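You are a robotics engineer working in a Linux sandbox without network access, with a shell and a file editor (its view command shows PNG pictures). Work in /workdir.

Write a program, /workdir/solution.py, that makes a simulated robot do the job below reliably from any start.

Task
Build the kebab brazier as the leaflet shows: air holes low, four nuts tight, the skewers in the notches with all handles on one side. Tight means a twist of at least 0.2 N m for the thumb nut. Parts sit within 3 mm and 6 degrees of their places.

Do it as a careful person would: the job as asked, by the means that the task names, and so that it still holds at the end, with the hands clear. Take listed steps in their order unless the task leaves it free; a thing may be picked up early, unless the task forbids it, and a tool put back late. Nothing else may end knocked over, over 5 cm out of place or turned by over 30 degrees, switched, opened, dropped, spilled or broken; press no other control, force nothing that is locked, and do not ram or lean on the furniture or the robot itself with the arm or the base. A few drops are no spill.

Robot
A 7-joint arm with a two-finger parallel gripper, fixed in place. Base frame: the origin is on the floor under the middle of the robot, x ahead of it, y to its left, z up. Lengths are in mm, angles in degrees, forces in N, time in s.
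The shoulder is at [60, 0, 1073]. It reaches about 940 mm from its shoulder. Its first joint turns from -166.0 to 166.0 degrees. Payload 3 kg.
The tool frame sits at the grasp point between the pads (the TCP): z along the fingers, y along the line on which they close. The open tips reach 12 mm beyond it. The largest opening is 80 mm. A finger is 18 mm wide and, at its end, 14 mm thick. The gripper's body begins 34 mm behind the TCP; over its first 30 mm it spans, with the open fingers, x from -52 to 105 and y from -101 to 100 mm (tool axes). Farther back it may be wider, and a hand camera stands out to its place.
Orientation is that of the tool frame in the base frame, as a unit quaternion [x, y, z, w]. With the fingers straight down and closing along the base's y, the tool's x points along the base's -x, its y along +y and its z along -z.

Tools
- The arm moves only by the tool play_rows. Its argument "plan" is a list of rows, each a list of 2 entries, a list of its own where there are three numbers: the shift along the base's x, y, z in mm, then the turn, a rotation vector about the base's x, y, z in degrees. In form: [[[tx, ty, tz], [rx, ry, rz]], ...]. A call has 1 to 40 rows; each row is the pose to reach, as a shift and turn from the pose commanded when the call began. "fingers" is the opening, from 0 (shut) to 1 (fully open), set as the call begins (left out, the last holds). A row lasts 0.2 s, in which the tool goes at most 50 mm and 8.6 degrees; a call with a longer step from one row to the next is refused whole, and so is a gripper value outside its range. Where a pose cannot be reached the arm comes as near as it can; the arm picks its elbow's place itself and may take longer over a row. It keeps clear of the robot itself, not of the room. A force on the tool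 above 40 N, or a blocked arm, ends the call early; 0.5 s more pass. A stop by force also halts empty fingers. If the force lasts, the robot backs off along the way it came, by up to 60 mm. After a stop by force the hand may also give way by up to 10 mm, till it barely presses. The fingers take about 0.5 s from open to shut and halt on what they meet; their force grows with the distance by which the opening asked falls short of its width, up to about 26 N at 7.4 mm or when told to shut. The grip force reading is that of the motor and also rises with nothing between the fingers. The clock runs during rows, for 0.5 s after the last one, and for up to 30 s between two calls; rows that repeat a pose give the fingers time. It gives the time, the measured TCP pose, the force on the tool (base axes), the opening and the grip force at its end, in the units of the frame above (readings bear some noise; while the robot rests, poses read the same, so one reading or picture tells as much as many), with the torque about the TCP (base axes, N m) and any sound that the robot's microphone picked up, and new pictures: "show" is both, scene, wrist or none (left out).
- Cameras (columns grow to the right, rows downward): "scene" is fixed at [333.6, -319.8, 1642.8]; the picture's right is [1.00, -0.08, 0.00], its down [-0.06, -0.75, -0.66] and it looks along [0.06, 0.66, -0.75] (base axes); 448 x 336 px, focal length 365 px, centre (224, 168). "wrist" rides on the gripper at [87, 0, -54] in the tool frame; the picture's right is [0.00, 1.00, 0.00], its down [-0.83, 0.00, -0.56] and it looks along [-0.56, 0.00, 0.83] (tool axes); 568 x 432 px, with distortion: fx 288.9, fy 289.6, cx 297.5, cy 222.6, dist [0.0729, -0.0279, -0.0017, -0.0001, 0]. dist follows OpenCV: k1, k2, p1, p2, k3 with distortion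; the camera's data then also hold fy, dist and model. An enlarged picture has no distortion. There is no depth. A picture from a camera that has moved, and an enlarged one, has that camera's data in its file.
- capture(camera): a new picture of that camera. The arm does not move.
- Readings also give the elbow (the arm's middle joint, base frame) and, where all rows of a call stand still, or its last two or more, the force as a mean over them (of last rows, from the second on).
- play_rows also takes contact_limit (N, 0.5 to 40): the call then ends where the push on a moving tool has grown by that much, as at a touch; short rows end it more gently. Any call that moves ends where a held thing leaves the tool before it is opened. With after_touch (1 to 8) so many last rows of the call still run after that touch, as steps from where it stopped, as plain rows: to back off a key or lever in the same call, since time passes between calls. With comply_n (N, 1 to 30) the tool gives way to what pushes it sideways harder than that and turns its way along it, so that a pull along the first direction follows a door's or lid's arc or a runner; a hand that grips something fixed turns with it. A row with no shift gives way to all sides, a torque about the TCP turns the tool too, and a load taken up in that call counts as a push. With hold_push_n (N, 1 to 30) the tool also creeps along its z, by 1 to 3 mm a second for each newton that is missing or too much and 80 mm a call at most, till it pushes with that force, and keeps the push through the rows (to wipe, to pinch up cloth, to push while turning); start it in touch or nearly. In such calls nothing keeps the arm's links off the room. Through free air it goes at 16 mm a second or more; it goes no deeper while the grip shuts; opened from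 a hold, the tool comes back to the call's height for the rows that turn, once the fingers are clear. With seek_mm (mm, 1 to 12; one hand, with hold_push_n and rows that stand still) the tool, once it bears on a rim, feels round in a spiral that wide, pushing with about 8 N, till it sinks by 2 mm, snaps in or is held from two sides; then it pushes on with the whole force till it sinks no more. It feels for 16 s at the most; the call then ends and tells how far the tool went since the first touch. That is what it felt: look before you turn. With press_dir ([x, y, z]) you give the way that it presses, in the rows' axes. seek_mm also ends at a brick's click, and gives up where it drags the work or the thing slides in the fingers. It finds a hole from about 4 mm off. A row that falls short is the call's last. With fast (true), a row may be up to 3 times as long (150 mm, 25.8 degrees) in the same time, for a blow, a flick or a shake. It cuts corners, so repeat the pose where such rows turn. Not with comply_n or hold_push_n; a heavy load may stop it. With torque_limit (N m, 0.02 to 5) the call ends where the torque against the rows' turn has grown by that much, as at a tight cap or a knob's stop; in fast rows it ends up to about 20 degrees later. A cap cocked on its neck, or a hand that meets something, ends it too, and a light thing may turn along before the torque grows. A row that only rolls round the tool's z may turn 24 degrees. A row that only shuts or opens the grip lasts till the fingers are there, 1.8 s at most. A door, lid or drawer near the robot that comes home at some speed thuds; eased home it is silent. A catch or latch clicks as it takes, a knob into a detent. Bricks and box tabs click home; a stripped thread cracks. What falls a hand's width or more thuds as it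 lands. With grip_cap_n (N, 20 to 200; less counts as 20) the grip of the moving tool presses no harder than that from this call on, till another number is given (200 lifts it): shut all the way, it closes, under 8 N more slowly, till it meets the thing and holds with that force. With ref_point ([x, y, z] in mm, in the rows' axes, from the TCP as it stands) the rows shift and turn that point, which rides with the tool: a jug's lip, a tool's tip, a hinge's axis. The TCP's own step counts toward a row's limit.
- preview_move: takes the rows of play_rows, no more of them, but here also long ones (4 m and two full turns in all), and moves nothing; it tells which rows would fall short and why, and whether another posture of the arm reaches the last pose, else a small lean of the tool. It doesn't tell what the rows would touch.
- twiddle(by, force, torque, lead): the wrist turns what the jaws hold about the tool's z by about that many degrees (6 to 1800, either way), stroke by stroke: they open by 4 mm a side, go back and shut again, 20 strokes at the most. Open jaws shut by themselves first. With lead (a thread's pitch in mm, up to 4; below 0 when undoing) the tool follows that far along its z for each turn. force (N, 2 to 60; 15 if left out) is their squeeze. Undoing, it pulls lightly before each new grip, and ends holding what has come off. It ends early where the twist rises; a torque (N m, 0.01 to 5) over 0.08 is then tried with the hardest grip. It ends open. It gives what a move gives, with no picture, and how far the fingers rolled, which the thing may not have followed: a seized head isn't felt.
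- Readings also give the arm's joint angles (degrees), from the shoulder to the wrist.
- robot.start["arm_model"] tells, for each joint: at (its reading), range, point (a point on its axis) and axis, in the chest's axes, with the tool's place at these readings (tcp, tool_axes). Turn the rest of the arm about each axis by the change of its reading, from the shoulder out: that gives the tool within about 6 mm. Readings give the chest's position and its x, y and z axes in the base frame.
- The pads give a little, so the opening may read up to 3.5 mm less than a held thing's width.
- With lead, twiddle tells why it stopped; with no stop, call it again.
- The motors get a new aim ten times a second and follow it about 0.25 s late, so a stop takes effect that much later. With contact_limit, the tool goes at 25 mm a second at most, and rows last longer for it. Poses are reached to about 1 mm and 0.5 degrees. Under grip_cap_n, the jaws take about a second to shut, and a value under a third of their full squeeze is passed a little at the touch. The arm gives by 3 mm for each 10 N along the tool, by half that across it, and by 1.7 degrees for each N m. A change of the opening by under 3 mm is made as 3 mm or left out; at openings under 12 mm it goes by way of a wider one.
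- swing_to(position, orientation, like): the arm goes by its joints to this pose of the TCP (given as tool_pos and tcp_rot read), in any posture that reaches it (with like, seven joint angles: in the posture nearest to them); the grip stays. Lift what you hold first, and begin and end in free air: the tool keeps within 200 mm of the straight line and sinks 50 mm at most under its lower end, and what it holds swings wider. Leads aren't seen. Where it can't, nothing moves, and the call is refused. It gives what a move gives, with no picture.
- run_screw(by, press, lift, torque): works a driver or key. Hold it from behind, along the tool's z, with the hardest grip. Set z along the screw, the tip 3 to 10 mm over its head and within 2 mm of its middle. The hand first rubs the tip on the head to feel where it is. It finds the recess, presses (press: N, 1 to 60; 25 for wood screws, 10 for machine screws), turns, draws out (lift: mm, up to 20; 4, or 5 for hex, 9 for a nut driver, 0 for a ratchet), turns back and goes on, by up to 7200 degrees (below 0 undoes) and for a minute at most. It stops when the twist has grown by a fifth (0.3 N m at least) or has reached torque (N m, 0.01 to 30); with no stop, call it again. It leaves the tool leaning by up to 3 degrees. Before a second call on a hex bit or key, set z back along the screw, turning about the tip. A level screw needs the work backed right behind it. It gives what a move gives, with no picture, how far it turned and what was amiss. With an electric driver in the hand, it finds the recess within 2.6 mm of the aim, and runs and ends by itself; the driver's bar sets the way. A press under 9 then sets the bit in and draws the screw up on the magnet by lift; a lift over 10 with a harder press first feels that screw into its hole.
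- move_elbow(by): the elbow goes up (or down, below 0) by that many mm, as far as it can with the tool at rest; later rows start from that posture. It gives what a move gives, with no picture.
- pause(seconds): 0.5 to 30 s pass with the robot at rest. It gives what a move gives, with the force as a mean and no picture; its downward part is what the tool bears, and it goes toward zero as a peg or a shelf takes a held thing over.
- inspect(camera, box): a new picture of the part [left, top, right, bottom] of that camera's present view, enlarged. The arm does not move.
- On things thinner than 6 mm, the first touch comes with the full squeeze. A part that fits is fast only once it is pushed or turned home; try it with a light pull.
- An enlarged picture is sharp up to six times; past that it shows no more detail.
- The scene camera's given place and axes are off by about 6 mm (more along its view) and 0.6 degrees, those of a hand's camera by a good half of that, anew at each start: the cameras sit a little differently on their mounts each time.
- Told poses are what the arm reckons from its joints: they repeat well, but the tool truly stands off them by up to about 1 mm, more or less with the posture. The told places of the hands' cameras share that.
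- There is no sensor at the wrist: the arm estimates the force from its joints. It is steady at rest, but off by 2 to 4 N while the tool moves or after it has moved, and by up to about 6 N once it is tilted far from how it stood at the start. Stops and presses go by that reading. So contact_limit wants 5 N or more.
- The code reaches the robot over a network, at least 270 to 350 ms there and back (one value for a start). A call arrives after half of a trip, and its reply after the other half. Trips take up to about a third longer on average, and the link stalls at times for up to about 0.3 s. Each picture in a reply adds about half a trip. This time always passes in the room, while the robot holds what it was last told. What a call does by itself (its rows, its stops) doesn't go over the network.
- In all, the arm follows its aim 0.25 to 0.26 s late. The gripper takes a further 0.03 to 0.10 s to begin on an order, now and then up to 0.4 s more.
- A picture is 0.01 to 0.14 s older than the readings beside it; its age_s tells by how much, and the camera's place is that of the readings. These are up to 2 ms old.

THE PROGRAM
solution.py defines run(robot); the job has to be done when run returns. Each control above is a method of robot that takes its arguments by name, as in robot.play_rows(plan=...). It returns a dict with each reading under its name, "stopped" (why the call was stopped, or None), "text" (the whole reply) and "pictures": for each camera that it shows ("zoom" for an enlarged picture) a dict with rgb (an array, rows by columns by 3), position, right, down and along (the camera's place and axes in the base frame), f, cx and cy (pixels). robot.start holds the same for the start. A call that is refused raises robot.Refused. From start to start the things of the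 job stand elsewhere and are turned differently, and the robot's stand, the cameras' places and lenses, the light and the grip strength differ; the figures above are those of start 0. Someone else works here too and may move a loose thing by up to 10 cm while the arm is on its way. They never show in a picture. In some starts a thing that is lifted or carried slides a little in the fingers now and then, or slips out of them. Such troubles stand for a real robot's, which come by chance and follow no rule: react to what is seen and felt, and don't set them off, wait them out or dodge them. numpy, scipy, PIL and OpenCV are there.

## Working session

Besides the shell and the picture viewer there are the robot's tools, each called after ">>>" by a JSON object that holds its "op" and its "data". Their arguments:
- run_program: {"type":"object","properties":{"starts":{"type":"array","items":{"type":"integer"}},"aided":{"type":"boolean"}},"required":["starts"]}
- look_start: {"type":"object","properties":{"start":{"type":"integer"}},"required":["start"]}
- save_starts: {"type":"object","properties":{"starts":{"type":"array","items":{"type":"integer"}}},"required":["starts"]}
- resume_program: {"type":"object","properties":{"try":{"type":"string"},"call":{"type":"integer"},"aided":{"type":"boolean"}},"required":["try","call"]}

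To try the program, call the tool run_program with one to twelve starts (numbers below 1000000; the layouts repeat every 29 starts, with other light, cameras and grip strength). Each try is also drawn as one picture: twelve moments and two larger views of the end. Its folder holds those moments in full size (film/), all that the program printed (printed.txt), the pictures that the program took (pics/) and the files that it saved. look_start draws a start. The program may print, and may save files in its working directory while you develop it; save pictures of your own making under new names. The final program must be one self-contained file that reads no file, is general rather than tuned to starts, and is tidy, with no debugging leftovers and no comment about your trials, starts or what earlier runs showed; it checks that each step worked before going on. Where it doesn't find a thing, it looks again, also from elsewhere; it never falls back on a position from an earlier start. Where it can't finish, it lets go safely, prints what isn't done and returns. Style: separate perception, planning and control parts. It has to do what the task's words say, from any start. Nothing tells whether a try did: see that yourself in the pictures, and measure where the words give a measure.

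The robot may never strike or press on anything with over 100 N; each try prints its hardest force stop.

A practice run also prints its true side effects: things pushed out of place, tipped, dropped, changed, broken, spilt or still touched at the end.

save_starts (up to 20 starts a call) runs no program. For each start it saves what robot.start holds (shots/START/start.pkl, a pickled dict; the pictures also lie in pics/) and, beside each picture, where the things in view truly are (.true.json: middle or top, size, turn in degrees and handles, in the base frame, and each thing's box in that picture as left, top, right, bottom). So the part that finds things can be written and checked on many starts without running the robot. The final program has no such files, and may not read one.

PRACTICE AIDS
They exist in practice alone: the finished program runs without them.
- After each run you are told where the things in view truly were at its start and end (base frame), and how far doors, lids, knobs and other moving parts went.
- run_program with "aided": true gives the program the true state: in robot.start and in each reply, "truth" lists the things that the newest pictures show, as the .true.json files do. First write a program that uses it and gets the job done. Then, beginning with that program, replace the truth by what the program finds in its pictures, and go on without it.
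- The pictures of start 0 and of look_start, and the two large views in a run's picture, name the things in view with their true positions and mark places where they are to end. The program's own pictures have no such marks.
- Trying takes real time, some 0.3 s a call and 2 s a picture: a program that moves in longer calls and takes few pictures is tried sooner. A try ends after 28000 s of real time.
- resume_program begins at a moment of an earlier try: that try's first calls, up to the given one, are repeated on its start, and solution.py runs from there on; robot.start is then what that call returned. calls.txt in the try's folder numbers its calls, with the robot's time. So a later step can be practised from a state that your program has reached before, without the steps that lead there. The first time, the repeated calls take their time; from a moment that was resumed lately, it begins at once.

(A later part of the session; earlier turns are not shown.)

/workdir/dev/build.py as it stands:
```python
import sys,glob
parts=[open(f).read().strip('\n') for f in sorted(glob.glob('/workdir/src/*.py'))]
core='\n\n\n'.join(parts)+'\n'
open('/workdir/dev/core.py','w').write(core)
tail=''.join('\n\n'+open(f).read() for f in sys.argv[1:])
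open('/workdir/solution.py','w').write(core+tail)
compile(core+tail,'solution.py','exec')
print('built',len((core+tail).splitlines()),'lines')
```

```bash
cd /workdir && cat dev/tail_log.py dev/sum.py dev/res.sh dev/tail_resume.py; cat dev/rec.py; cat tmp/q2.py; cp -r src tmp/src_ctx8_start
```

```text
import pickle, time, traceback, sys
LOG=open('out.txt','w'); REC=dict(shots=[],events=[]); G={}
np.set_printoptions(suppress=True,precision=1,linewidth=220)
def P(*a): print('%4.0f'%G.get('clock',0),*a,file=LOG,flush=True)
NAMES={'post':'corner post','rail':'notched rail','grate':'coal grate','skewer':'short skewer','long plate':'long plate','short plate':'short plate','nut':'thumb nut'}
def terr(kind,frame):
    T=[t for t in G.get('truth') or [] if t['name']==NAMES.get(kind.name)]
    if not T: return ''
    c=transform(frame,kind.middle); t=min(T,key=lambda t:np.linalg.norm(c-t['centre']))
    return 'ERR %s yaw %.1f tilt %.0f/%s'%(c-t['centre'],wrap(yaw_of(frame)-t['yaw']-(90 if kind is SKEWER else 0),360/kind.folds),tilt_of(frame),t.get('tilt'))
def six(a,b):
    d=inverse(a)@b; return np.r_[d[:3,3],rotation_between(np.eye(4),d)]
class Spy:
    def __init__(s,r): s.r=r; s.start=r.start; s.Refused=r.Refused; s.n=0
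    def __getattr__(s,name):
        f=getattr(s.r,name)
        def call(**k):
            s.n+=1; rep=f(**k); G['clock']=rep.get('clock',G.get('clock',0)); G['n']=s.n; G['rep']=rep
            if name in('capture','inspect'): G['truth']=rep.get('truth')
            if name=='twiddle': P('  twiddle',k,'rolled',rep.get('fingers rolled'),'z %.1f'%(rep['tool_pos'][2]-740),rep['stopped'])
            elif rep.get('stopped') and 'contact_limit' not in k: P('  STOP',name,rep['stopped'],np.array(rep['tool_pos']))
            if 'thud' in rep['text'] or 'crack' in rep['text']: P('  SOUND',[l for l in rep['text'].split('\n') if 'thud' in l or 'crack' in l])
            return rep
        return call
def wrapm(cls,name,before=None,after=None):
    f=getattr(cls,name) if isinstance(cls,type) else globals()[name]
    def g(*a,**k):
        if before: before(*a,**k)
        r=f(*a,**k)
        if after: after(r,*a,**k)
        return r
    if isinstance(cls,type): setattr(cls,name,g)
    else: globals()[name]=g
def snap(sc): return [(t.kind.name,t.pose.copy(),t.carrier and t.carrier.kind.name) for t in sc.things]
def ev(what,thing,fit,sc=None,**k): REC['events'].append(dict(what=what,shot=len(REC['shots'])-1,kind=thing.kind.name,guess=thing.pose.copy(),fit=tuple(fit),scene=sc and snap(sc),**k))
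def pitch(t): return round(np.degrees(np.arctan2(t[2,0],-t[2,2])))
def pd(p): return 'w%d x%d p%d r%d>p%d r%d t%d'%(p.grip.width,p.grip.tool[0,3],pitch(p.pick.tool),roll_of(p.pick.tool),pitch(p.place.tool),roll_of(p.place.tool),tilt_of(p.place.frame))
def state(sc,eye):
    T=sc.things+sc.lost
    return dict(things=snap(sc),lost=[(t.kind.name,t.pose,None) for t in sc.lost],extra=[dict(fallen=t.fallen,tight=t.tight,home=t.home) for t in T],ground=sc.ground,table=sc.table,corr=eye.correction,bal=eye.balance,mount=eye.mount)
def on_shot(r,eye,*a):
    G['eye']=eye; REC['shots'].append(dict(n=G['n'],pic={k:v for k,v in r.picture.items() if k!='rgb'},tool=r.tool,opening=r.opening,truth=G.get('truth')))
def on_plan(h,p):
    pickle.dump(state(h.scene,h.eye),open('state%d.pkl'%G['n'],'wb'))
    Bi=inverse(h.scene.base.pose); G['Bi']=Bi
    P('PLAN #%d'%G['n'],p.action,p.thing.kind.name,transform(Bi,p.thing.pose[:3,3]).round(),'->',transform(Bi,p.place.frame[:3,3]).round(),pd(p),'cost %.0f'%p.cost,'open',p.pick.opening,p.place.opening)
def on_look(b,t):
    st=state(b.scene,b.eye); st['suspect']=(t.kind.name,t.pose,t.fallen,b.scene.things.index(t) if t in b.scene.things else None); pickle.dump(st,open('state%d.pkl'%G['n'],'wb'))
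def on_review(sc,views,t):
    REC.setdefault('reviews',[]).append(dict(shots=[s['n'] for s in REC['shots'][-len(views):]],scene=snap(sc),lost=[(x.kind.name,x.pose) for x in sc.lost],suspect=(t.kind.name,t.pose.copy(),sc.things.index(t) if t in sc.things else None),ground=sc.ground)); G['quiet']=True; P('REVIEW #%d'%G['n'],t.kind.name)
def on_settle(r,sc,t,frame,views):
    G['truth']=[x for s in REC['shots'][-len(views):] for x in s['truth'] or []]
    P('  FOUND',t.kind.name,transform(inverse(sc.base.pose),t.centre).round(),'tilt %.0f'%tilt_of(t.pose),t.carrier and t.carrier.kind.name,terr(t.kind,t.pose))
wrapm(Eye,'shoot',after=on_shot)
wrapm(Handler,'carry_out',before=on_plan)
wrapm(None,'track_standing',after=lambda r,sc,t,v,s,held=None:(ev('standing',t,r,sc,held=held and (held.frames,held.halves)),P('  chk' if G.get('quiet') else '  see #%d'%G['n'],t.kind.name,'%d/%d'%r[1:],six(t.pose,r.pose)[[0,1,2,5]],terr(t.kind,r.pose))))
wrapm(None,'track_carrier',after=lambda r,sc,c,v,held:(ev('base',c,r,sc,held=(held.frames,held.halves)),P('  '+c.kind.name,'#%d'%G['n'],'%d/%d'%r[1:],six(c.pose,r.pose)[[0,1,5]])))
wrapm(None,'review',before=on_review,after=lambda r,sc,v,t:(G.update(quiet=False),sc.lost and P('  LOST',[x.kind.name for x in sc.lost],[(x['centre'],x.get('tilt')) for s in REC['shots'][-len(v):][:1] for x in s['truth'] or [] if x['name']==NAMES[sc.lost[0].kind.name]])))
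wrapm(None,'settle',after=on_settle)
wrapm(None,'seek_fallen',after=lambda r,sc,k,*a:P('  seek',k.name,'%d/%d'%r[1:]))
wrapm(Builder,'look_into',before=on_look)
wrapm(None,'track_held',after=lambda r,sc,t,v,tool,*a:(ev('held',t,r),P('  held #%d'%G['n'],'%d/%d'%r[1:],six(tool,r.pose@inverse(t.pose)@tool),terr(t.kind,r.pose))))
wrapm(Handler,'inspect',before=lambda h,t:P('  inspect',terr(t.kind,t.pose)))
wrapm(Handler,'lower',after=lambda r,h,tool,push:P('  lower',push,'gap %.1f'%r,'F',np.array(G['rep']['wrist_force']),'o',h.arm.opening,(h.arm.stopped or '')[:30]))
wrapm(Arm,'feel',after=lambda r,a,w:P('  feel',G['rep'].get('the tool went since the first touch'),(a.stopped or '')[17:70]))
wrapm(Handler,'grasp',after=lambda r,h,p:P('  grasped',h.arm.opening))
wrapm(Builder,'note',before=lambda b,s:P('SETBACK #%d'%G['n'],s,[transform(inverse(b.scene.base.pose),t.centre).round() for t in s.suspects[:2]]))
def final_report(sc,T):
    Bi=inverse(sc.base.pose); out=[]
    for kind in STEPS:
        for t in T or []:
            if t['name']==NAMES[kind.name]:
                c=transform(Bi,t['centre']); e=min((c-transform(s,kind.middle) for s in SEATS[kind]),key=np.linalg.norm); out.append('%s %.1f t%s'%(kind.name[:5],np.linalg.norm(e),t.get('tilt')))
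    P('FINAL',out)
plain_run=run
def run(robot):
    t0=time.process_time()
    try: plain_run(Spy(robot))
    except Exception: P(traceback.format_exc()); raise
    finally:
        P('END cpu %.0f'%(time.process_time()-t0))
        if 'eye' in G: REC.update(corr=G['eye'].correction,bal=G['eye'].balance)
        REC['start']={k:v for k,v in robot.start.items()}; pickle.dump(REC,open('rec.pkl','wb'))
import sys,glob,re
for d in sorted(glob.glob('/workdir/runs/%s_start*'%sys.argv[1])):
    if len(sys.argv)>2 and d.split('start')[-1] not in sys.argv[2:]: continue
    L=open(d+'/out.txt').read().split('\n'); print('==',d.split('/')[-1],[l for l in L if 'END' in l],open(d+'/printed.txt').read().strip()[:200] if glob.glob(d+'/printed.txt') else ''); blocks=[[]]
    for l in L:
        if 'PLAN' in l: blocks.append([])
        blocks[-1].append(l)
    for b in blocks:
        n=sum(' lower ' in l for l in b); plate='plate' in (b[0] if b else ''); ev=[]; c=lambda l:re.sub(r'\s+',' ',l).replace('array(','').replace('. ',' ').replace('[ ','[').replace('.]',']').replace(' r0','')
        for l in b:
            if 'SETBACK' in l or 'FOUND' in l or 'LOST' in l or 'Error' in l: ev.append('\n     '+c(l[5:])[:130])
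            elif 'feel' in l: ev.append('feel')
            elif 'STOP' in l and 'held thing' not in l: ev.append(c(l)[:70])
        if [e for e in ev if e!='feel'] or n>(2 if plate else 1) or (b and re.search(' (turn|tow) ',b[0])):
            print(' ',c(b[0]).split(' open')[0].replace('PLAN ',''),'|',*[re.search(r'gap (\S+)',l).group(1) for l in b if ' lower ' in l],*ev)
#!/bin/bash
# usage: dev/res.sh RUN STATE [extra tails] -> builds a resuming solution and prints the call number
cd /workdir; run=$1; st=$2; shift 2
echo "RESUME=('$run',$st)" > tmp/tail_where.py
python3 dev/build.py dev/tail_log.py "$@" dev/tail_resume.py tmp/tail_where.py
t=$(grep -m1 "\(PLAN\|SETBACK\) #$st " runs/$run/out.txt | awk '{print $1}')
awk -v t=$t -v s=$st '$2>t-0.6 && $2<t+0.6 && $1<=s' runs/$run/calls.txt
import glob,os
def restore(robot,run_dir,call):
    st=pickle.load(open(f'/workdir/runs/{run_dir}/state{call}.pkl','rb')); start=pickle.load(open(f'/workdir/runs/{run_dir}/rec.pkl','rb'))['start']
    robot.start=dict(start,**robot.start); robot.n=G['n']=call
    robot.start['arm_model']=start['arm_model']; robot.start['pictures']=start['pictures']
    KINDS={k.name:k for k in (BASE,POST,GRATE,RAIL,NUT,SKEWER,LONG_PLATE,SHORT_PLATE,RACK,REST,LEAFLET)}
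    def survey(self):
        rows=st['things']+st.get('lost',[]); th=[Thing(KINDS[k],p) for k,p,c in rows]; sc=Scene(th[0].pose); sc.things=th[:len(st['things'])]; sc.lost=th[len(st['things']):]; sc.base=th[0]; sc.ground=st['ground']; sc.table=st['table']
        for t,(k,p,c) in zip(th,rows): t.carrier=c and [u for u in th if u.kind.name==c][0]
        for t,extra in zip(th,st.get('extra',[])): t.__dict__.update(extra)
        self.eye.correction,self.eye.balance,self.eye.mount=st['corr'],st['bal'],st['mount']
        return sc
    Surveyor.survey=survey
    if 'suspect' in st:
        init=Builder.__init__
        def init2(self,robot):
            init(self,robot); k,p,f,j=st['suspect']; t=self.scene.things[j] if j is not None else Thing(KINDS[k],p); t.fallen=f; self.suspects.append(t)
        Builder.__init__=init2
logged_run=plain_run
def plain_run(robot):
    restore(robot,*RESUME); logged_run(robot)
import sys; sys.path.insert(0,'/workdir/dev')
from off import *
from PIL import Image
KINDS={k.name:k for k in (BASE,POST,GRATE,RAIL,NUT,SKEWER,LONG_PLATE,SHORT_PLATE,RACK,REST,LEAFLET)}
NAMES['nut']='thumb nut'
class Rec:
    def __init__(s,run):
        s.dir=f'/workdir/runs/{run}'; s.d=pickle.load(open(s.dir+'/rec.pkl','rb')); s.shots={x['n']:x for x in s.d['shots']}; s.events=s.d['events']
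        for e in s.events: e['n']=s.d['shots'][e['shot']]['n']
    def shot(s,n):
        import glob
        x=s.shots[n]; F=sorted((g for g in glob.glob(s.dir+'/pics/*.png') if '/000_' not in g),key=lambda g:int(g.split('/')[-1].split('_')[0])); f=F[len(F)-len(s.shots)+list(s.shots).index(n)]
        return Shot(dict(x['pic'],rgb=np.array(Image.open(f).convert('RGB'))),x['tool'],x['opening'])
    def view(s,n):
        x=s.shot(n); return View(x.picture,s.d['corr'],s.d['bal'],finger_solid(x.opening).at(x.tool))
    def scene(s,e):
        th=[Thing(KINDS[k],p) for k,p,c in e['scene']]; sc=Scene(th[0].pose); sc.things=th; sc.base=th[0]
        for t,(k,p,c) in zip(th,e['scene']): t.carrier=c and [u for u in th if u.kind.name==c][0]
        return sc
def review_case(R,i):
    r=R.d['reviews'][i]; sc=R.scene(r); sc.ground=r['ground']; sc.lost=[Thing(KINDS[k],p) for k,p in r['lost']]
    k,p,j=r['suspect']; t=sc.things[j] if j is not None else next((x for x in sc.lost if np.allclose(x.pose,p)),None) or Thing(KINDS[k],p)
    if j is None: t.fallen=True
    return sc,[R.view(n) for n in r['shots']],t,[x for n in r['shots'] for x in R.shots[n]['truth'] or []]
def load_state(run,call):
    st=pickle.load(open(f'/workdir/runs/{run}/state{call}.pkl','rb')); start=pickle.load(open(f'/workdir/runs/{run}/rec.pkl','rb'))['start']
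    th=[Thing(KINDS[k],p) for k,p,c in st['things']]; sc=Scene(th[0].pose); sc.things=th; sc.base=th[0]; sc.ground=st['ground']; sc.table=st['table']
    for t,(k,p,c) in zip(th,st['things']): t.carrier=c and [u for u in th if u.kind.name==c][0]
    for t,extra in zip(th,st.get('extra',[])): t.__dict__.update(extra)
    return Planner(Kinematics(start),sc)
def plan_view(sc,out='/workdir/tmp/a.png',extra=(),k=1.0):
    pts=np.vstack([t.skin for t in sc.things])[:,:2]; lo=np.minimum(pts.min(0),0)-40; hi=pts.max(0)+40; im=np.full((*((hi-lo)*k).astype(int)[::-1],3),255,np.uint8)
    px=lambda p:np.int32(np.c_[p[:,0]-lo[0],hi[1]-p[:,1]]*k)
    for r in (500,650,800): cv2.circle(im,tuple(px(np.array([[60,0]]))[0].tolist()),int(r*k),(200,200,200))
    for s,col in [(t.solid,(0,0,255) if t.fallen else (0,0,0)) for t in sc.things]+[(e,(255,0,0)) for e in extra]:
        for c in s.corners(): cv2.polylines(im,[cv2.convexHull(px(c))],True,col)
    if out: cv2.imwrite(out,im)
    return im
import sys; sys.path.insert(0,'/workdir/dev')
from rec import *
import core,collections
pl=load_state(sys.argv[1],int(sys.argv[2])); sc=pl.scene
t=[x for x in sc.things if x.fallen][0]
depth=[0]; why=collections.Counter()
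oh=Planner.halting
def halting(self,thing,picks,stop):
    depth[0]+=1; r=oh(self,thing,picks,stop); depth[0]-=1
    print('  '*depth[0],'halt',stop.rank,stop.site,'tilt %.0f'%tilt_of(thing.pose),'picks',len(picks),'sites',len(list(self.sites(thing,stop))),'->',r and round(r.cost))
    return r
Planner.halting=halting
import sys
def tr(frame,event,arg):
    if frame.f_code.co_name=='try_hold':
        def loc(fr,ev,a):
            if ev=='return': why[depth[0],fr.f_lineno,a is not None]+=1
            return loc
        return loc
sys.settrace(tr); t0=time.time(); p=pl.aside(t); sys.settrace(None); print(p and p.action,time.time()-t0)
L=open('/workdir/dev/core.py').read().split('\n')
for (d,l,ok),n in sorted(why.items()): print(d,n,ok,L[l-2].strip()[:80])
```

```bash
cd /workdir && python3 dev/build.py dev/tail_log.py && tail -5 solution.py && cat dev/par.sh
```

```text
built 2424 lines
    except Exception: P(traceback.format_exc()); raise
    finally:
        P('END cpu %.0f'%(time.process_time()-t0))
        if 'eye' in G: REC.update(corr=G['eye'].correction,bal=G['eye'].balance)
        REC['start']={k:v for k,v in robot.start.items()}; pickle.dump(REC,open('rec.pkl','wb'))
#!/bin/bash
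# usage: par.sh script  (runs over layouts 0..19 on two cores)
export OMP_NUM_THREADS=1 OPENBLAS_NUM_THREADS=1
python3 $1 0 1 2 3 4 5 6 7 8 9 > /workdir/tmp/o1 2>&1 & python3 $1 10 11 12 13 14 15 16 17 18 19 > /workdir/tmp/o2 2>&1; wait; cat /workdir/tmp/o1 /workdir/tmp/o2
```

>>> {"op": "run_program", "data": {"starts": [31,33,34,35,38,40], "aided": true}}

```text
start 31: the program ran to its end; ended at 1633 s after 583 calls; force stops 0; side effects: none; picture: runs/037_start31/film.png
truly, at the start (base frame, mm): corner post middle [446.0, 274.0, 771.0], turned -31.0 degrees; corner post middle [420.0, 316.0, 771.0], turned 107.0 degrees; corner post middle [413.0, 217.0, 771.0], turned -41.0 degrees; corner post middle [339.0, 395.0, 771.0], turned 25.0 degrees; long plate middle [339.0, 664.0, 775.0], turned -43.0 degrees; short plate middle [264.0, 677.0, 775.0], turned -43.0 degrees; notched rail middle [128.0, 460.0, 749.0], turned -53.0 degrees; long plate middle [368.0, 694.0, 775.0], turned -43.0 degrees; short plate middle [357.0, 589.0, 775.0], turned -43.0 degrees; notched rail middle [177.0, 498.0, 749.0], turned -45.0 degrees; coal grate middle [275.0, 541.0, 766.0], turned -52.0 degrees; short skewer middle [793.0, -17.0, 746.0], turned 126.0 degrees; short skewer middle [671.0, 216.0, 746.0], turned -19.0 degrees; short skewer middle [793.0, 204.0, 764.0], turned -50.0 degrees; short skewer middle [821.0, 170.0, 764.0], turned -50.0 degrees; short skewer middle [849.0, 136.0, 764.0], turned -50.0 degrees
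truly, at the end (base frame, mm): corner post middle [642.0, 338.0, 789.0], turned 135.0 degrees; corner post middle [564.0, 260.0, 789.0], turned 45.0 degrees; corner post middle [401.0, 423.0, 789.0], turned -135.0 degrees; long plate middle [482.0, 341.0, 788.0], turned -45.0 degrees; short plate middle [440.0, 462.0, 788.0], turned 45.0 degrees; notched rail middle [482.0, 342.0, 829.0], turned -45.0 degrees; long plate middle [560.0, 419.0, 788.0], turned -45.0 degrees; short plate middle [603.0, 300.0, 788.0], turned -135.0 degrees; notched rail middle [561.0, 419.0, 829.0], turned -45.0 degrees; coal grate middle [522.0, 381.0, 784.0], turned -45.0 degrees; short skewer middle [558.0, 309.0, 829.0], turned -45.0 degrees; short skewer middle [451.0, 419.0, 829.0], turned -45.0 degrees; short skewer middle [479.0, 391.0, 829.0], turned -45.0 degrees; short skewer middle [506.0, 365.0, 829.0], turned -45.0 degrees; short skewer middle [532.0, 338.0, 829.0], turned -45.0 degrees; thumb nut middle [641.0, 338.0, 840.0], turned -3.0 degrees

start 33: the program ran to its end; ended at 5902 s after 778 calls; force stops 0; side effects: none; picture: runs/037_start33/film.png
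truly, at the start (base frame, mm): corner post middle [493.0, 163.0, 771.0], turned -16.0 degrees; corner post middle [317.0, 389.0, 771.0], turned 57.0 degrees; corner post middle [406.0, 327.0, 771.0], turned 2.0 degrees; corner post middle [545.0, 532.0, 771.0], turned -85.0 degrees; long plate middle [352.0, 668.0, 775.0], turned -60.0 degrees; short plate middle [284.0, 702.0, 775.0], turned -60.0 degrees; notched rail middle [110.0, 457.0, 749.0], turned 134.0 degrees; long plate middle [389.0, 688.0, 775.0], turned -60.0 degrees; short plate middle [348.0, 591.0, 775.0], turned -60.0 degrees; notched rail middle [158.0, 497.0, 749.0], turned -53.0 degrees; coal grate middle [205.0, 578.0, 766.0], turned 136.0 degrees; short skewer middle [682.0, 280.0, 764.0], turned -30.0 degrees; short skewer middle [720.0, 258.0, 764.0], turned -30.0 degrees; short skewer middle [812.0, 58.0, 746.0], turned -47.0 degrees; short skewer middle [733.0, 145.0, 760.0], turned -47.0 degrees; short skewer middle [834.0, 191.0, 764.0], turned -30.0 degrees
truly, at the end (base frame, mm): corner post middle [564.0, 260.0, 789.0], turned -135.0 degrees; corner post middle [401.0, 423.0, 789.0], turned 45.0 degrees; corner post middle [642.0, 338.0, 789.0], turned -45.0 degrees; corner post middle [479.0, 501.0, 789.0], turned -45.0 degrees; long plate middle [482.0, 341.0, 788.0], turned -45.0 degrees; short plate middle [440.0, 462.0, 788.0], turned 45.0 degrees; notched rail middle [483.0, 342.0, 833.0], turned 135.0 degrees; long plate middle [560.0, 419.0, 788.0], turned -45.0 degrees; short plate middle [604.0, 299.0, 788.0], turned -135.0 degrees; notched rail middle [560.0, 420.0, 829.0], turned -45.0 degrees; coal grate middle [522.0, 381.0, 784.0], turned 135.0 degrees; short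 skewer middle [682.0, 280.0, 764.0], turned -30.0 degrees; short skewer middle [720.0, 258.0, 764.0], turned -30.0 degrees; short skewer middle [812.0, 58.0, 746.0], turned -47.0 degrees; short skewer middle [733.0, 145.0, 760.0], turned -47.0 degrees; short skewer middle [834.0, 191.0, 764.0], turned -30.0 degrees
Not done: a nut does not come tight

start 34: the program ran to its end; ended at 1517 s after 523 calls; force stops 0; side effects: none; picture: runs/037_start34/film.png
truly, at the start (base frame, mm): corner post middle [319.0, 316.0, 771.0], turned 151.0 degrees; corner post middle [497.0, 580.0, 771.0], turned 99.0 degrees; corner post middle [586.0, 288.0, 771.0], turned 129.0 degrees; corner post middle [592.0, 483.0, 771.0], turned -68.0 degrees; long plate middle [309.0, 712.0, 775.0], turned -59.0 degrees; short plate middle [240.0, 745.0, 775.0], turned -59.0 degrees; notched rail middle [90.0, 496.0, 749.0], turned -44.0 degrees; long plate middle [345.0, 733.0, 775.0], turned -59.0 degrees; short plate middle [306.0, 635.0, 775.0], turned -59.0 degrees; notched rail middle [177.0, 480.0, 749.0], turned -45.0 degrees; coal grate middle [191.0, 629.0, 766.0], turned -46.0 degrees; short skewer middle [664.0, 264.0, 764.0], turned -34.0 degrees; short skewer middle [513.0, 71.0, 746.0], turned -149.0 degrees; short skewer middle [738.0, 259.0, 764.0], turned 130.0 degrees; short skewer middle [773.0, 190.0, 764.0], turned -34.0 degrees; short skewer middle [855.0, 133.0, 746.0], turned 116.0 degrees
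truly, at the end (base frame, mm): corner post middle [529.0, 296.0, 789.0], turned -135.0 degrees; corner post middle [607.0, 374.0, 789.0], turned 136.0 degrees; corner post middle [366.0, 458.0, 789.0], turned -135.0 degrees; long plate middle [447.0, 377.0, 788.0], turned -45.0 degrees; short plate middle [406.0, 497.0, 788.0], turned -135.0 degrees; notched rail middle [447.0, 377.0, 829.0], turned -45.0 degrees; long plate middle [525.0, 455.0, 788.0], turned -45.0 degrees; short plate middle [568.0, 336.0, 788.0], turned -135.0 degrees; notched rail middle [526.0, 455.0, 829.0], turned -45.0 degrees; coal grate middle [486.0, 416.0, 784.0], turned -44.0 degrees; short skewer middle [471.0, 400.0, 829.0], turned -45.0 degrees; short skewer middle [496.0, 373.0, 829.0], turned -45.0 degrees; short skewer middle [444.0, 427.0, 829.0], turned -45.0 degrees; short skewer middle [416.0, 454.0, 829.0], turned -45.0 degrees; short skewer middle [523.0, 346.0, 829.0], turned -45.0 degrees; thumb nut middle [365.0, 458.0, 840.0], turned -19.0 degrees

start 35: the program ran to its end; ended at 189 s after 98 calls; force stops 0; side effects: none; picture: runs/037_start35/film.png
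truly, at the start (base frame, mm): corner post middle [582.0, 588.0, 771.0], turned 54.0 degrees; corner post middle [222.0, 389.0, 771.0], turned -36.0 degrees; corner post middle [642.0, 504.0, 771.0], turned -119.0 degrees; corner post middle [672.0, 453.0, 771.0], turned 128.0 degrees; long plate middle [414.0, 648.0, 775.0], turned -45.0 degrees; short plate middle [339.0, 664.0, 775.0], turned -45.0 degrees; notched rail middle [216.0, 449.0, 749.0], turned -45.0 degrees; long plate middle [444.0, 677.0, 775.0], turned -45.0 degrees; short plate middle [429.0, 573.0, 775.0], turned -45.0 degrees; notched rail middle [296.0, 432.0, 749.0], turned -47.0 degrees; coal grate middle [314.0, 550.0, 766.0], turned 130.0 degrees; short skewer middle [723.0, 198.0, 764.0], turned -42.0 degrees; short skewer middle [697.0, 241.0, 746.0], turned -40.0 degrees; short skewer middle [789.0, 140.0, 764.0], turned -42.0 degrees; short skewer middle [821.0, 110.0, 764.0], turned -42.0 degrees; short skewer middle [872.0, 12.0, 746.0], turned 144.0 degrees
truly, at the end (base frame, mm): corner post middle [582.0, 588.0, 771.0], turned 54.0 degrees; corner post middle [550.0, 501.0, 789.0], turned 45.0 degrees; corner post middle [642.0, 504.0, 771.0], turned -119.0 degrees; corner post middle [712.0, 337.0, 789.0], turned -45.0 degrees; long plate middle [414.0, 648.0, 775.0], turned -45.0 degrees; short plate middle [339.0, 664.0, 775.0], turned -45.0 degrees; notched rail middle [216.0, 449.0, 749.0], turned -45.0 degrees; long plate middle [444.0, 677.0, 775.0], turned -45.0 degrees; short plate middle [429.0, 573.0, 775.0], turned -45.0 degrees; notched rail middle [296.0, 432.0, 749.0], turned -47.0 degrees; coal grate middle [314.0, 550.0, 766.0], turned 130.0 degrees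; short skewer middle [723.0, 198.0, 764.0], turned -42.0 degrees; short skewer middle [697.0, 241.0, 746.0], turned -40.0 degrees; short skewer middle [789.0, 140.0, 764.0], turned -42.0 degrees; short skewer middle [821.0, 110.0, 764.0], turned -42.0 degrees; short skewer middle [872.0, 12.0, 746.0], turned 144.0 degrees
Not done: no post can be taken

start 38: the program ran to its end; ended at 1936 s after 742 calls; force stops 0; side effects: none; picture: runs/037_start38/film.png
truly, at the start (base frame, mm): corner post middle [453.0, 311.0, 771.0], turned 141.0 degrees; corner post middle [604.0, 196.0, 771.0], turned -16.0 degrees; corner post middle [194.0, 417.0, 771.0], turned 29.0 degrees; corner post middle [454.0, 238.0, 771.0], turned 54.0 degrees; long plate middle [419.0, 681.0, 775.0], turned -37.0 degrees; short plate middle [342.0, 686.0, 775.0], turned -37.0 degrees; notched rail middle [220.0, 454.0, 749.0], turned -46.0 degrees; long plate middle [444.0, 715.0, 775.0], turned -37.0 degrees; short plate middle [445.0, 609.0, 775.0], turned -37.0 degrees; notched rail middle [243.0, 527.0, 749.0], turned -38.0 degrees; coal grate middle [321.0, 583.0, 766.0], turned -47.0 degrees; short skewer middle [739.0, 236.0, 764.0], turned -44.0 degrees; short skewer middle [770.0, 206.0, 764.0], turned -44.0 degrees; short skewer middle [802.0, 175.0, 764.0], turned -44.0 degrees; short skewer middle [834.0, 144.0, 764.0], turned -44.0 degrees; short skewer middle [909.0, 83.0, 746.0], turned 139.0 degrees
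truly, at the end (base frame, mm): corner post middle [713.0, 338.0, 789.0], turned -135.0 degrees; corner post middle [550.0, 500.0, 789.0], turned 134.0 degrees; corner post middle [635.0, 261.0, 789.0], turned -45.0 degrees; corner post middle [472.0, 423.0, 789.0], turned 135.0 degrees; long plate middle [554.0, 342.0, 788.0], turned -45.0 degrees; short plate middle [511.0, 462.0, 788.0], turned 44.0 degrees; notched rail middle [554.0, 342.0, 829.0], turned -45.0 degrees; long plate middle [631.0, 419.0, 788.0], turned -45.0 degrees; short plate middle [675.0, 299.0, 788.0], turned -135.0 degrees; notched rail middle [632.0, 420.0, 829.0], turned -45.0 degrees; coal grate middle [593.0, 381.0, 784.0], turned -45.0 degrees; short skewer middle [603.0, 338.0, 829.0], turned -45.0 degrees; short skewer middle [523.0, 419.0, 829.0], turned -45.0 degrees; short skewer middle [550.0, 392.0, 829.0], turned -45.0 degrees; short skewer middle [577.0, 365.0, 829.0], turned -45.0 degrees; short skewer middle [893.0, 97.0, 746.0], turned -39.0 degrees
Not done: no skewer can be taken

start 40: the program ran to its end; ended at 1573 s after 566 calls; force stops 0; side effects: none; picture: runs/037_start40/film.png
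truly, at the start (base frame, mm): corner post middle [409.0, 271.0, 771.0], turned 82.0 degrees; corner post middle [524.0, 171.0, 771.0], turned -107.0 degrees; corner post middle [451.0, 643.0, 771.0], turned 103.0 degrees; corner post middle [678.0, 482.0, 771.0], turned 85.0 degrees; long plate middle [326.0, 748.0, 775.0], turned -24.0 degrees; short plate middle [251.0, 735.0, 775.0], turned -24.0 degrees; notched rail middle [143.0, 533.0, 749.0], turned -47.0 degrees; long plate middle [343.0, 787.0, 775.0], turned -24.0 degrees; short plate middle [368.0, 684.0, 775.0], turned -24.0 degrees; notched rail middle [189.0, 558.0, 749.0], turned -48.0 degrees; coal grate middle [240.0, 615.0, 766.0], turned -45.0 degrees; short skewer middle [698.0, 345.0, 764.0], turned -55.0 degrees; short skewer middle [786.0, 297.0, 764.0], turned 128.0 degrees; short skewer middle [789.0, 85.0, 746.0], turned -58.0 degrees; short skewer middle [774.0, 236.0, 764.0], turned -55.0 degrees; short skewer middle [799.0, 200.0, 764.0], turned -55.0 degrees
truly, at the end (base frame, mm): corner post middle [564.0, 331.0, 789.0], turned -45.0 degrees; corner post middle [401.0, 494.0, 789.0], turned -45.0 degrees; corner post middle [478.0, 572.0, 789.0], turned 45.0 degrees; corner post middle [642.0, 409.0, 789.0], turned 135.0 degrees; long plate middle [482.0, 412.0, 788.0], turned -45.0 degrees; short plate middle [439.0, 532.0, 788.0], turned 45.0 degrees; notched rail middle [482.0, 413.0, 829.0], turned -45.0 degrees; long plate middle [559.0, 490.0, 788.0], turned -45.0 degrees; short plate middle [603.0, 371.0, 788.0], turned -135.0 degrees; notched rail middle [561.0, 490.0, 829.0], turned -45.0 degrees; coal grate middle [521.0, 452.0, 784.0], turned -45.0 degrees;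 short skewer middle [559.0, 382.0, 829.0], turned -45.0 degrees; short skewer middle [505.0, 435.0, 829.0], turned -45.0 degrees; short skewer middle [532.0, 409.0, 829.0], turned -46.0 degrees; short skewer middle [451.0, 489.0, 829.0], turned -45.0 degrees; short skewer middle [479.0, 462.0, 829.0], turned -45.0 degrees
```

```bash
cd /workdir && python3 dev/sum.py 037 | cut -c1-220 | head -120; grep -h twiddle runs/037_start31/out.txt runs/037_start34/out.txt runs/037_start40/out.txt | cut -c1-170
```

```text
== 037_start31 ['1633 END cpu 56'] 
   528 #286 seat nut [-87 -192 0] -> [-115 55 86] w26 x0 p0>p0 t0 cost 0 | 
     SETBACK #295 the nut slipped out [[-87., -192., 35])] 
      FOUND nut [-92 -190 13] tilt 0 None 
  1237 #430 seat nut [369 -200 -1] -> [115 -55 86] w26 x0 p0>p0 t0 cost 0 | 
     SETBACK #441 the nut slipped out [[320., -156., 149])] 
      FOUND nut [336 -167 13] tilt 0 None 
== 037_start33 ['5902 END cpu 81'] Not done: a nut does not come tight
   416 #227 seat rail [-339 -175 0] -> [0 55 80] w6 x0 p0>p0 t0 cost 2 | 18.7  451 STOP play_rows stopped in row 3: it sank and bears again, or is h feel
   904 #353 seat nut [271 -231 -1] -> [-115 55 86] w26 x0 p0>p0 t0 cost 0 | 10.6  940 STOP play_rows stopped in row 3: it sank and bears again, or is h feel
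  1150 #407 seat nut [271 -231 -1] -> [-115 -55 86] w26 x0 p0>p0 t0 cost 0 | 10.3 1183 STOP play_rows stopped in row 3: it sank and bears again, or is h feel
  1186 #428 tighten nut [-115 -56 93] -> [-115 -56 93] w26 x0 p0>p0 t0 cost 0 | 
     SETBACK #448 a nut does not come tight [[-115., -55., 99])] 
      FOUND nut [-114 -55 106] tilt 0 base 
  1614 #461 tighten nut [-114 -55 93] -> [-114 -55 93] w26 x0 p0>p0 t0 cost 0 | 
     SETBACK #481 a nut does not come tight [[-115., -55., 99])] 
      FOUND nut [-114 -55 106] tilt 0 base 
  2046 #494 tighten nut [-114 -55 93] -> [-114 -55 93] w26 x0 p0>p0 t0 cost 0 | 
     SETBACK #514 a nut does not come tight [[-115., -55., 99])] 
      FOUND nut [-114 -55 106] tilt 0 base 
  2477 #527 tighten nut [-114 -55 93] -> [-114 -55 93] w26 x0 p0>p0 t0 cost 0 | 
     SETBACK #547 a nut does not come tight [[-115., -55., 99])] 
      FOUND nut [-115 -55 107] tilt 0 base 
  2910 #560 tighten nut [-115 -55 94] -> [-115 -55 94] w26 x0 p0>p0 t0 cost 0 | 
     SETBACK #580 a nut does not come tight [[-115., -55., 99])] 
      FOUND nut [-115 -55 106] tilt 0 base 
  3342 #593 tighten nut [-115 -55 93] -> [-115 -55 93] w26 x0 p0>p0 t0 cost 0 | 
     SETBACK #613 a nut does not come tight [[-115., -55., 99])] 
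      FOUND nut [-114 -55 106] tilt 0 base 
  3773 #626 tighten nut [-114 -55 93] -> [-114 -55 93] w26 x0 p0>p0 t0 cost 0 | 
     SETBACK #646 a nut does not come tight [[-115., -55., 99])] 
      FOUND nut [-115 -55 106] tilt 0 base 
  4203 #659 tighten nut [-115 -55 93] -> [-115 -55 93] w26 x0 p0>p0 t0 cost 0 | 
     SETBACK #679 a nut does not come tight [[-115., -55., 99])] 
      FOUND nut [-115 -55 106] tilt 0 base 
  4634 #692 tighten nut [-115 -55 93] -> [-115 -55 93] w26 x0 p0>p0 t0 cost 0 | 
     SETBACK #712 a nut does not come tight [[-115., -55., 99])] 
      FOUND nut [-114 -55 106] tilt 0 base 
  5064 #725 tighten nut [-114 -55 93] -> [-114 -55 93] w26 x0 p0>p0 t0 cost 0 | 
     SETBACK #745 a nut does not come tight [[-115., -55., 99])] 
      FOUND nut [-114 -55 106] tilt 0 base 
  5496 #758 tighten nut [-114 -55 93] -> [-114 -55 93] w26 x0 p0>p0 t0 cost 0 | 
     SETBACK #778 a nut does not come tight [[-115., -55., 99])]
== 037_start34 ['1516 END cpu 55'] 
   322 #166 seat short plate [-282 27 5] -> [115 0 18] w3 x0 p0>p0 t0 cost 1 | 4.5 58.7 0.8
   362 #189 seat short plate [-407 58 5] -> [-115 0 18] w3 x0 p0>p0 t0 cost 1 | 3.8 58.2 0.5
   508 #271 seat rail [-337 -224 0] -> [0 -55 80] w6 x0 p0>p0 t0 cost 2 | 18.3  539 STOP play_rows stopped in row 3: it sank and bears again, or is h feel
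   921 #358 seat nut [50 -239 0] -> [-115 -55 86] w26 x0 p0>p0 t0 cost 1 | 11.1  964 STOP play_rows stopped in row 3: it sank and bears again, or is h feel
  1143 #393 seat nut [384 -174 -0] -> [115 -55 86] w26 x0 p0>p0 t0 cost 0 | 11.6 1182 STOP play_rows stopped in row 3: it sank and bears again, or is h feel
== 037_start35 [' 189 END cpu 26'] Not done: no post can be taken
   107 #57 seat post [5 107 0] -> [115 55 18] w22 x0 p13>p13 t0 cost 5 | 11.7  149 STOP play_rows stopped in row 3: it sank and bears again, or is h feel
   153 #78 seat post [-268 -256 0] -> [-115 55 18] w22 x0 p13>p13 t0 cost 5 | 1.6 
     SETBACK #98 no post can be taken [] 
     SETBACK #98 no post can be taken [] 
     SETBACK #98 no post can be taken [] 
     SETBACK #98 no post can be taken [] 
     SETBACK #98 no post can be taken [] 
     SETBACK #98 no post can be taken [] 
     SETBACK #98 no post can be taken [] 
     SETBACK #98 no post can be taken [] 
     SETBACK #98 no post can be taken [] 
     SETBACK #98 no post can be taken [] 
     SETBACK #98 no post can be taken []
== 037_start38 ['1935 END cpu 87'] Not done: no skewer can be taken
   62 #39 seat post [-50 -148 0] -> [-115 55 18] w22 x0 p13>p13 t0 cost 5 | 
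     SETBACK #50 the post slipped out [[-113., 49., 168])] 
      FOUND post [-101 2 31] tilt 89 None ERR [0.2 -0.9 1.8] yaw 36.2 tilt 89/90
   122 #63 turn post [-87 -25 30] -> [-98 -143 11] w22 x-10 p11>p10 t90 cost 65 | -0.5 
      FOUND post [-110 -167 11] tilt 90 None ERR [0.2 -1.1 0 ] yaw -14.5 tilt 90/90
   513 #261 seat short plate [-392 38 5] -> [-115 -0 18] w3 x0 p0>p0 t0 cost 1 | 
     SETBACK #270 the short plate slipped out [[-393., 37., 57])] 
      FOUND short plate [-392 31 35] tilt 0 None ERR [-1.4 -3.9 0.1] yaw 0.1 tilt 0/7
  1090 #434 seat nut [-184 -112 0] -> [-115 -55 86] w26 x0 p0>p0 t0 cost 0 | 10.2 1125 STOP play_rows stopped in row 3: it sank and bears again, or is h feel
  1645 #598 seat skewer [433 13 11] -> [76 -23 89] w5 x45 p-19>p-21 t0 cost 20 | 
     SETBACK #608 the fingers did not close on the skewer [[435., 13., 11])] 
      FOUND skewer [415 12 13] tilt 2 None ERR [-3.3 1.5 7.5] yaw 174.6 tilt 2/120
  1686 #622 seat skewer [415 12 13] -> [76 -23 89] w5 x5 p30>p32 t0 cost 23 | 
     SETBACK #632 the fingers did not close on the skewer [[418., 12., 13])] 
      FOUND skewer [414 12 2] tilt 4 None ERR [0.2 -2.1 -4 ] yaw 178.9 tilt 4/135 
     SETBACK #646 no skewer can be taken [[414., 12., 2])] 
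      FOUND skewer [414 11 2] tilt 4 None ERR [0.3 -2.2 -4 ] yaw 179.0 tilt 4/135 
     SETBACK #658 no skewer can be taken [[414., 11., 2])] 
      FOUND skewer [414 12 2] tilt 4 None ERR [0.2 -2.1 -4 ] yaw 178.9 tilt 4/135 
     SETBACK #670 no skewer can be taken [[414., 12., 2])] 
      FOUND skewer [414 11 2] tilt 4 None ERR [0.2 -2.1 -4 ] yaw 178.9 tilt 4/135 
     SETBACK #682 no skewer can be taken [[414., 11., 2])] 
      FOUND skewer [414 11 2] tilt 4 None ERR [0 -2.1 -4 ] yaw 178.9 tilt 4/135 
     SETBACK #694 no skewer can be taken [[414., 11., 2])] 
      FOUND skewer [414 11 2] tilt 4 None ERR [0.1 -2.3 -4 ] yaw 178.9 tilt 4/135 
     SETBACK #706 no skewer can be taken [[414., 11., 2])] 
      FOUND skewer [414 11 2] tilt 4 None ERR [0.1 -2.2 -4 ] yaw 178.9 tilt 4/135 
     SETBACK #718 no skewer can be taken [[414., 11., 2])] 
      FOUND skewer [414 12 2] tilt 4 None ERR [0.3 -2.2 -4 ] yaw 179.0 tilt 4/135 
     SETBACK #730 no skewer can be taken [[414., 12., 2])] 
      FOUND skewer [414 11 2] tilt 4 None ERR [0.1 -2.2 -4 ] yaw 178.9 tilt 4/135 
     SETBACK #742 no skewer can be taken [[414., 11., 2])]
== 037_start40 ['1572 END cpu 66'] 
   224 #119 tow long plate [-348 71 5] -> [-340 53 5] w3 x0 p0 r2>p0 r2 t2 cost 15 |
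   329 #174 seat short plate [-265 38 5] -> [115 0 18] w3 x0 p0>p0 t0 cost 1 | 
     SETBACK #181 the hand did not get round the short plate [[-264., 41., 35])] 
      FOUND short plate [-257 29 35] tilt 0 rack ERR [3.6 -3.7 -0.5] yaw 0.4 tilt 0/4
   560 #299 seat nut [175 -146 0] -> [-115 55 86] w26 x0 p0>p0 t0 cost 0 | 11.2  595 STOP play_rows stopped in row 3: it sank and bears again, or is h feel
   762 #334 seat nut [-139 -222 0] -> [115 55 86] w26 x0 p0>p0 t0 cost 0 | 11.9  796 STOP play_rows stopped in row 3: it sank and bears again, or is h feel
  1514 #528 seat skewer [200 49 24] -> [76 -24 89] w5 x45 p0>p0 t0 cost 16 | 0.5 
     SETBACK #547 the skewer lies off its place []
 670   twiddle {'by': 1800, 'lead': 1, 'torque': 0.3} rolled 1110.0 z 116.1 None
 731   twiddle {'by': 1800, 'lead': 1, 'torque': 0.3} rolled 900.0 z 114.9 None
 790   twiddle {'by': 1800, 'lead': 1, 'torque': 0.3} rolled 432.0 z 115.9 the twist at the wrist rose to the torque asked for
 898   twiddle {'by': 1800, 'lead': 1, 'torque': 0.3} rolled 1120.0 z 115.4 None
 960   twiddle {'by': 1800, 'lead': 1, 'torque': 0.3} rolled 900.0 z 113.3 None
 993   twiddle {'by': 1800, 'lead': 1, 'torque': 0.3} rolled 136.0 z 113.9 the twist at the wrist rose to the torque asked for
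1102   twiddle {'by': 1800, 'lead': 1, 'torque': 0.3} rolled 1130.0 z 116.5 None
1164   twiddle {'by': 1800, 'lead': 1, 'torque': 0.3} rolled 900.0 z 114.4 None
1197   twiddle {'by': 1800, 'lead': 1, 'torque': 0.3} rolled 135.0 z 114.1 the twist at the wrist rose to the torque asked for
1381   twiddle {'by': 1800, 'lead': 1, 'torque': 0.3} rolled 1140.0 z 115.8 None
1443   twiddle {'by': 1800, 'lead': 1, 'torque': 0.3} rolled 900.0 z 114.0 None
1477   twiddle {'by': 1800, 'lead': 1, 'torque': 0.3} rolled 135.0 z 113.7 the twist at the wrist rose to the torque asked for
 641   twiddle {'by': 1800, 'lead': 1, 'torque': 0.3} rolled 1110.0 z 116.1 None
 729   twiddle {'by': 1800, 'lead': 1, 'torque': 0.3} rolled 1059.0 z 114.4 the twist at the wrist rose to the torque asked for
 833   twiddle {'by': 1800, 'lead': 1, 'torque': 0.3} rolled 1130.0 z 116.5 None
 895   twiddle {'by': 1800, 'lead': 1, 'torque': 0.3} rolled 900.0 z 114.6 None
 920   twiddle {'by': 1800, 'lead': 1, 'torque': 0.3} rolled 135.0 z 113.7 the twist at the wrist rose to the torque asked for
1040   twiddle {'by': 1800, 'lead': 1, 'torque': 0.3} rolled 1120.0 z 115.1 None
1100   twiddle {'by': 1800, 'lead': 1, 'torque': 0.3} rolled 890.0 z 113.3 None
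1141   twiddle {'by': 1800, 'lead': 1, 'torque': 0.3} rolled 184.0 z 113.3 the twist at the wrist rose to the torque asked for
1258   twiddle {'by': 1800, 'lead': 1, 'torque': 0.3} rolled 1140.0 z 116.5 None
1320   twiddle {'by': 1800, 'lead': 1, 'torque': 0.3} rolled 900.0 z 114.8 None
1354   twiddle {'by': 1800, 'lead': 1, 'torque': 0.3} rolled 135.0 z 113.7 the twist at the wrist rose to the torque asked for
 670   twiddle {'by': 1800, 'lead': 1, 'torque': 0.3} rolled 1100.0 z 114.4 None
 740   twiddle {'by': 1800, 'lead': 1, 'torque': 0.3} rolled 1080.0 z 110.4 None
 761   twiddle {'by': 1800, 'lead': 1, 'torque': 0.3} rolled 11.0 z 112.8 the twist at the wrist rose to the torque asked for
 871   twiddle {'by': 1800, 'lead': 1, 'torque': 0.3} rolled 1120.0 z 113.8 None
 956   twiddle {'by': 1800, 'lead': 1, 'torque': 0.3} rolled 1032.0 z 110.9 the twist at the wrist rose to the torque asked for
1062   twiddle {'by': 1800, 'lead': 1, 'torque': 0.3} rolled 1110.0 z 114.2 None
1133   twiddle {'by': 1800, 'lead': 1, 'torque': 0.3} rolled 1080.0 z 110.9 None
1160   twiddle {'by': 1800, 'lead': 1, 'torque': 0.3} rolled 156.0 z 111.4 the twist at the wrist rose to the torque asked for
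1303   twiddle {'by': 1800, 'lead': 1, 'torque': 0.3} rolled 1130.0 z 115.1 None
1381   twiddle {'by': 1800, 'lead': 1, 'torque': 0.3} rolled 1032.0 z 113.0 the twist at the wrist rose to the torque asked for
```

```bash
cd /workdir && sed -n '/PLAN #227/,/PLAN #2[7-9]/p' runs/037_start33/out.txt | cut -c1-200; sed -n '/PLAN #407/,/SETBACK #448/p' runs/037_start33/out.txt | cut -c1-200; echo; head -30 runs/037_start35/out.txt | cut -c1-200
```

```text
 416 PLAN #227 seat rail [-339. -175.    0.] -> [ 0. 55. 80.] w6 x0 p0 r0>p0 r0 t0 cost 2 open 26.0 19.0
 423   see #230 rail 146/146 [-0.2  0.9  0.   0. ] ERR [ 0.  -0.6  0.6] yaw 0.0 tilt 0/0
 426   see #232 rail 198/198 [-0.9 -0.1  0.  -0. ] ERR [ 0.6 -1.2  0.6] yaw 0.0 tilt 0/0
 432   grasped 5.9
 439   base #240 0/0 [0. 0. 0.]
 441   held #242 291/322 [-3.4  0.   0.4  0.4 -0.5 -0.1] ERR [-1.4  1.5  0.3] yaw 0.1 tilt 0/0
 445   lower 6 gap 18.7 F [ 1.5 -1.1 -2.6] o 5.9 stopped in row 4: the force on
 451   STOP play_rows stopped in row 3: it sank and bears again, or is held from two sides; the commanded pose is now the measured one [562.3 418.8 841. ]
 451   feel [-1.4, 0.9, -7.2]  it sank and bears again, or is held from two sides; 
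 454   inspect ERR [  1.3  -1.  -28.4] yaw 0.0 tilt 0/0
 454   see #248 rail 308/381 [-1.8  0.3  0.  -0. ] ERR [-0.8  0.5  0.6] yaw -0.0 tilt 0/0
 454 PLAN #248 seat rail [-345. -237.    0.] -> [  0. -55.  80.] w6 x0 p0 r0>p0 r0 t0 cost 2 open 26.0 19.0
 458   see #251 rail 144/146 [-0.   0.9  0.   0. ] ERR [ 0.6 -0.   0.6] yaw 0.1 tilt 0/0
 460   see #253 rail 197/197 [-0.6  0.1  0.  -0. ] ERR [ 0.9 -0.6  0.6] yaw 0.1 tilt 0/0
 466   grasped 5.9
 474   base #261 0/0 [0. 0. 0.]
 476   held #263 281/330 [-0.7 -0.2  1.2  0.3 -0.1  0. ] ERR [ 0.5 -0.5 -0.8] yaw -0.2 tilt 0/0
 481   lower 6 gap 2.8 F [ 0.1 -1.1 -1.1] o 5.9 stopped in row 7: the force on
 484   inspect ERR [  0.5  -0.8 -28.4] yaw 0.0 tilt 0/0
 484   see #268 rail 311/377 [ 0.9 -0.2  0.  -0. ] ERR [ 1.  -1.5 -3.4] yaw 0.0 tilt 0/2
 484 PLAN #268 seat nut [ 197. -167.    0.] -> [115. -55.  86.] w26 x0 p0 r0>p0 r0 t0 cost 0 open 46.0 39.0
 491   see #271 nut 32/39 [ 0.2 -1.4  0.   0. ] 
 493   see #273 nut 53/53 [0.3 0.3 0.  0. ] 
 499   grasped 24.9
 506   base #281 53/64 [ 0.1 -0.3 -0.1]
 508   held #283 111/117 [-0.3 -0.2  1.  -0.  -0.2 -0. ] 
 513   lower 6 gap 5.9 F [0.2 0.1 1.7] o 24.9 stopped in row 5: the force on
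 516   inspect 
 516   see #288 nut 55/58 [-0.  -0.2  0.   0. ] 
 516 PLAN #288 tighten nut [115. -56.  92.] -> [115. -56.  92.] w26 x0 p0 r0>p0 r0 t0 cost 0 open 39.0 39.0
1150 PLAN #407 seat nut [ 271. -231.   -1.] -> [-115.  -55.   86.] w26 x0 p0 r0>p0 r0 t0 cost 0 open 46.0 39.0
1154   see #410 nut 29/38 [-0.5 -0.3  0.   0. ] 
1156   see #412 nut 51/53 [ 0.6 -0.2  0.   0. ] 
1162   grasped 24.9
1172   base #420 0/0 [0. 0. 0.]
1174   held #422 114/118 [ 0.3 -0.3 -0.4  0.  -0.2 -0. ] 
1178   lower 6 gap 10.3 F [ 1.4  0.5 -1.7] o 24.9 stopped in row 4: the force on
1183   STOP play_rows stopped in row 3: it sank and bears again, or is held from two sides; the commanded pose is now the measured one [401.2 422.8 859.1]
1183   feel [-0.4, -1.0, 0.0]  it sank and bears again, or is held from two sides; 
1186   inspect 
1186   see #428 nut 55/59 [ 0.2 -0.2  0.   0. ] 
1186 PLAN #428 tighten nut [-115.  -56.   93.] -> [-115.  -56.   93.] w26 x0 p0 r0>p0 r0 t0 cost 0 open 39.0 39.0
1189   see #431 nut 48/54 [ 0.4 -0.3  0.   0. ] 
1191   see #433 nut 48/53 [0.1 0.1 0.  0. ] 
1263   twiddle {'by': 1800, 'lead': 1, 'torque': 0.3} rolled 1120.0 z 121.9 None
1327   twiddle {'by': 1800, 'lead': 1, 'torque': 0.3} rolled 900.0 z 122.2 None
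1392   twiddle {'by': 1800, 'lead': 1, 'torque': 0.3} rolled 900.0 z 124.2 None
1456   twiddle {'by': 1800, 'lead': 1, 'torque': 0.3} rolled 900.0 z 124.5 None
1521   twiddle {'by': 1800, 'lead': 1, 'torque': 0.25} rolled 900.0 z 126.4 None
1586   twiddle {'by': 1800, 'lead': 1, 'torque': 0.22} rolled 900.0 z 128.8 None
1588 SETBACK #448 a nut does not come tight [array([-115.,  -55.,   99.])]

 107 PLAN #57 seat post [  5. 107.   0.] -> [115.  55.  18.] w22 x0 p13 r0>p13 r0 t0 cost 5 open 42.0 35.0
 115   see #60 post 30/46 [ 1.5  0.1  0.  -0.2] ERR [1.3 1.1 0.4] yaw -0.0 tilt 0/0
 117   see #62 post 69/76 [-0.7 -0.2  0.  -0. ] ERR [0.8 0.6 0.4] yaw -0.0 tilt 0/0
 123   grasped 21.8
 133   base #70 172/184 [ 0.1  0.2 -0. ]
 135   held #72 215/234 [-1.1  0.1  0.6  0.1 -0.3 -0.1] ERR [-0.   0.5 -0.1] yaw -0.1 tilt 0/0
 143   lower 6 gap 11.7 F [-2.   0.6  1. ] o 21.8 stopped in row 14: the force o
 149   STOP play_rows stopped in row 3: it sank and bears again, or is held from two sides; the commanded pose is now the measured one [711.6 335.9 814.8]
 149   feel [-1.3, -2.0, -0.1]  it sank and bears again, or is held from two sides; 
 153   inspect ERR [ -1.3  -0.7 -90.6] yaw -0.1 tilt 0/0
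 153   see #78 post 71/90 [ 2.1 -0.   0.  -0.2] ERR [ 0.1 -0.1  0.4] yaw -0.2 tilt 0/0
 153 PLAN #78 seat post [-268. -256.    0.] -> [-115.   55.   18.] w22 x0 p13 r0>p13 r0 t0 cost 5 open 42.0 35.0
 159   see #81 post 39/45 [-0.4 -0.2  0.   0. ] ERR [0.4 0.1 0.4] yaw 0.0 tilt 0/0
 161   see #83 post 72/77 [ 0.   0.7  0.  -0.3] ERR [-0.1  0.6  0.4] yaw -0.3 tilt 0/0
 167   grasped 21.8
 175   base #91 169/190 [-0.5 -0.8 -0.2]
 177   held #93 204/227 [-0.9  0.2  2.9  0.1 -0.3 -0. ] ERR [-0.3 -0.1 -0.3] yaw -0.3 tilt 0/0
 185   lower 6 gap 1.6 F [-0.9 -0.8 -1.1] o 21.8 stopped in row 16: the force o
 189   inspect ERR [ -0.5  -1.  -88.6] yaw -0.3 tilt 0/0
 189   see #98 post 65/89 [ 0.4 -0.2  0.   0.1] ERR [ 0.  -0.1  0.4] yaw -0.1 tilt 0/0
 189 SETBACK #98 no post can be taken []
 189 SETBACK #98 no post can be taken []
 189 SETBACK #98 no post can be taken []
 189 SETBACK #98 no post can be taken []
 189 SETBACK #98 no post can be taken []
 189 SETBACK #98 no post can be taken []
 189 SETBACK #98 no post can be taken []
 189 SETBACK #98 no post can be taken []
 189 SETBACK #98 no post can be taken []
 189 SETBACK #98 no post can be taken []
```

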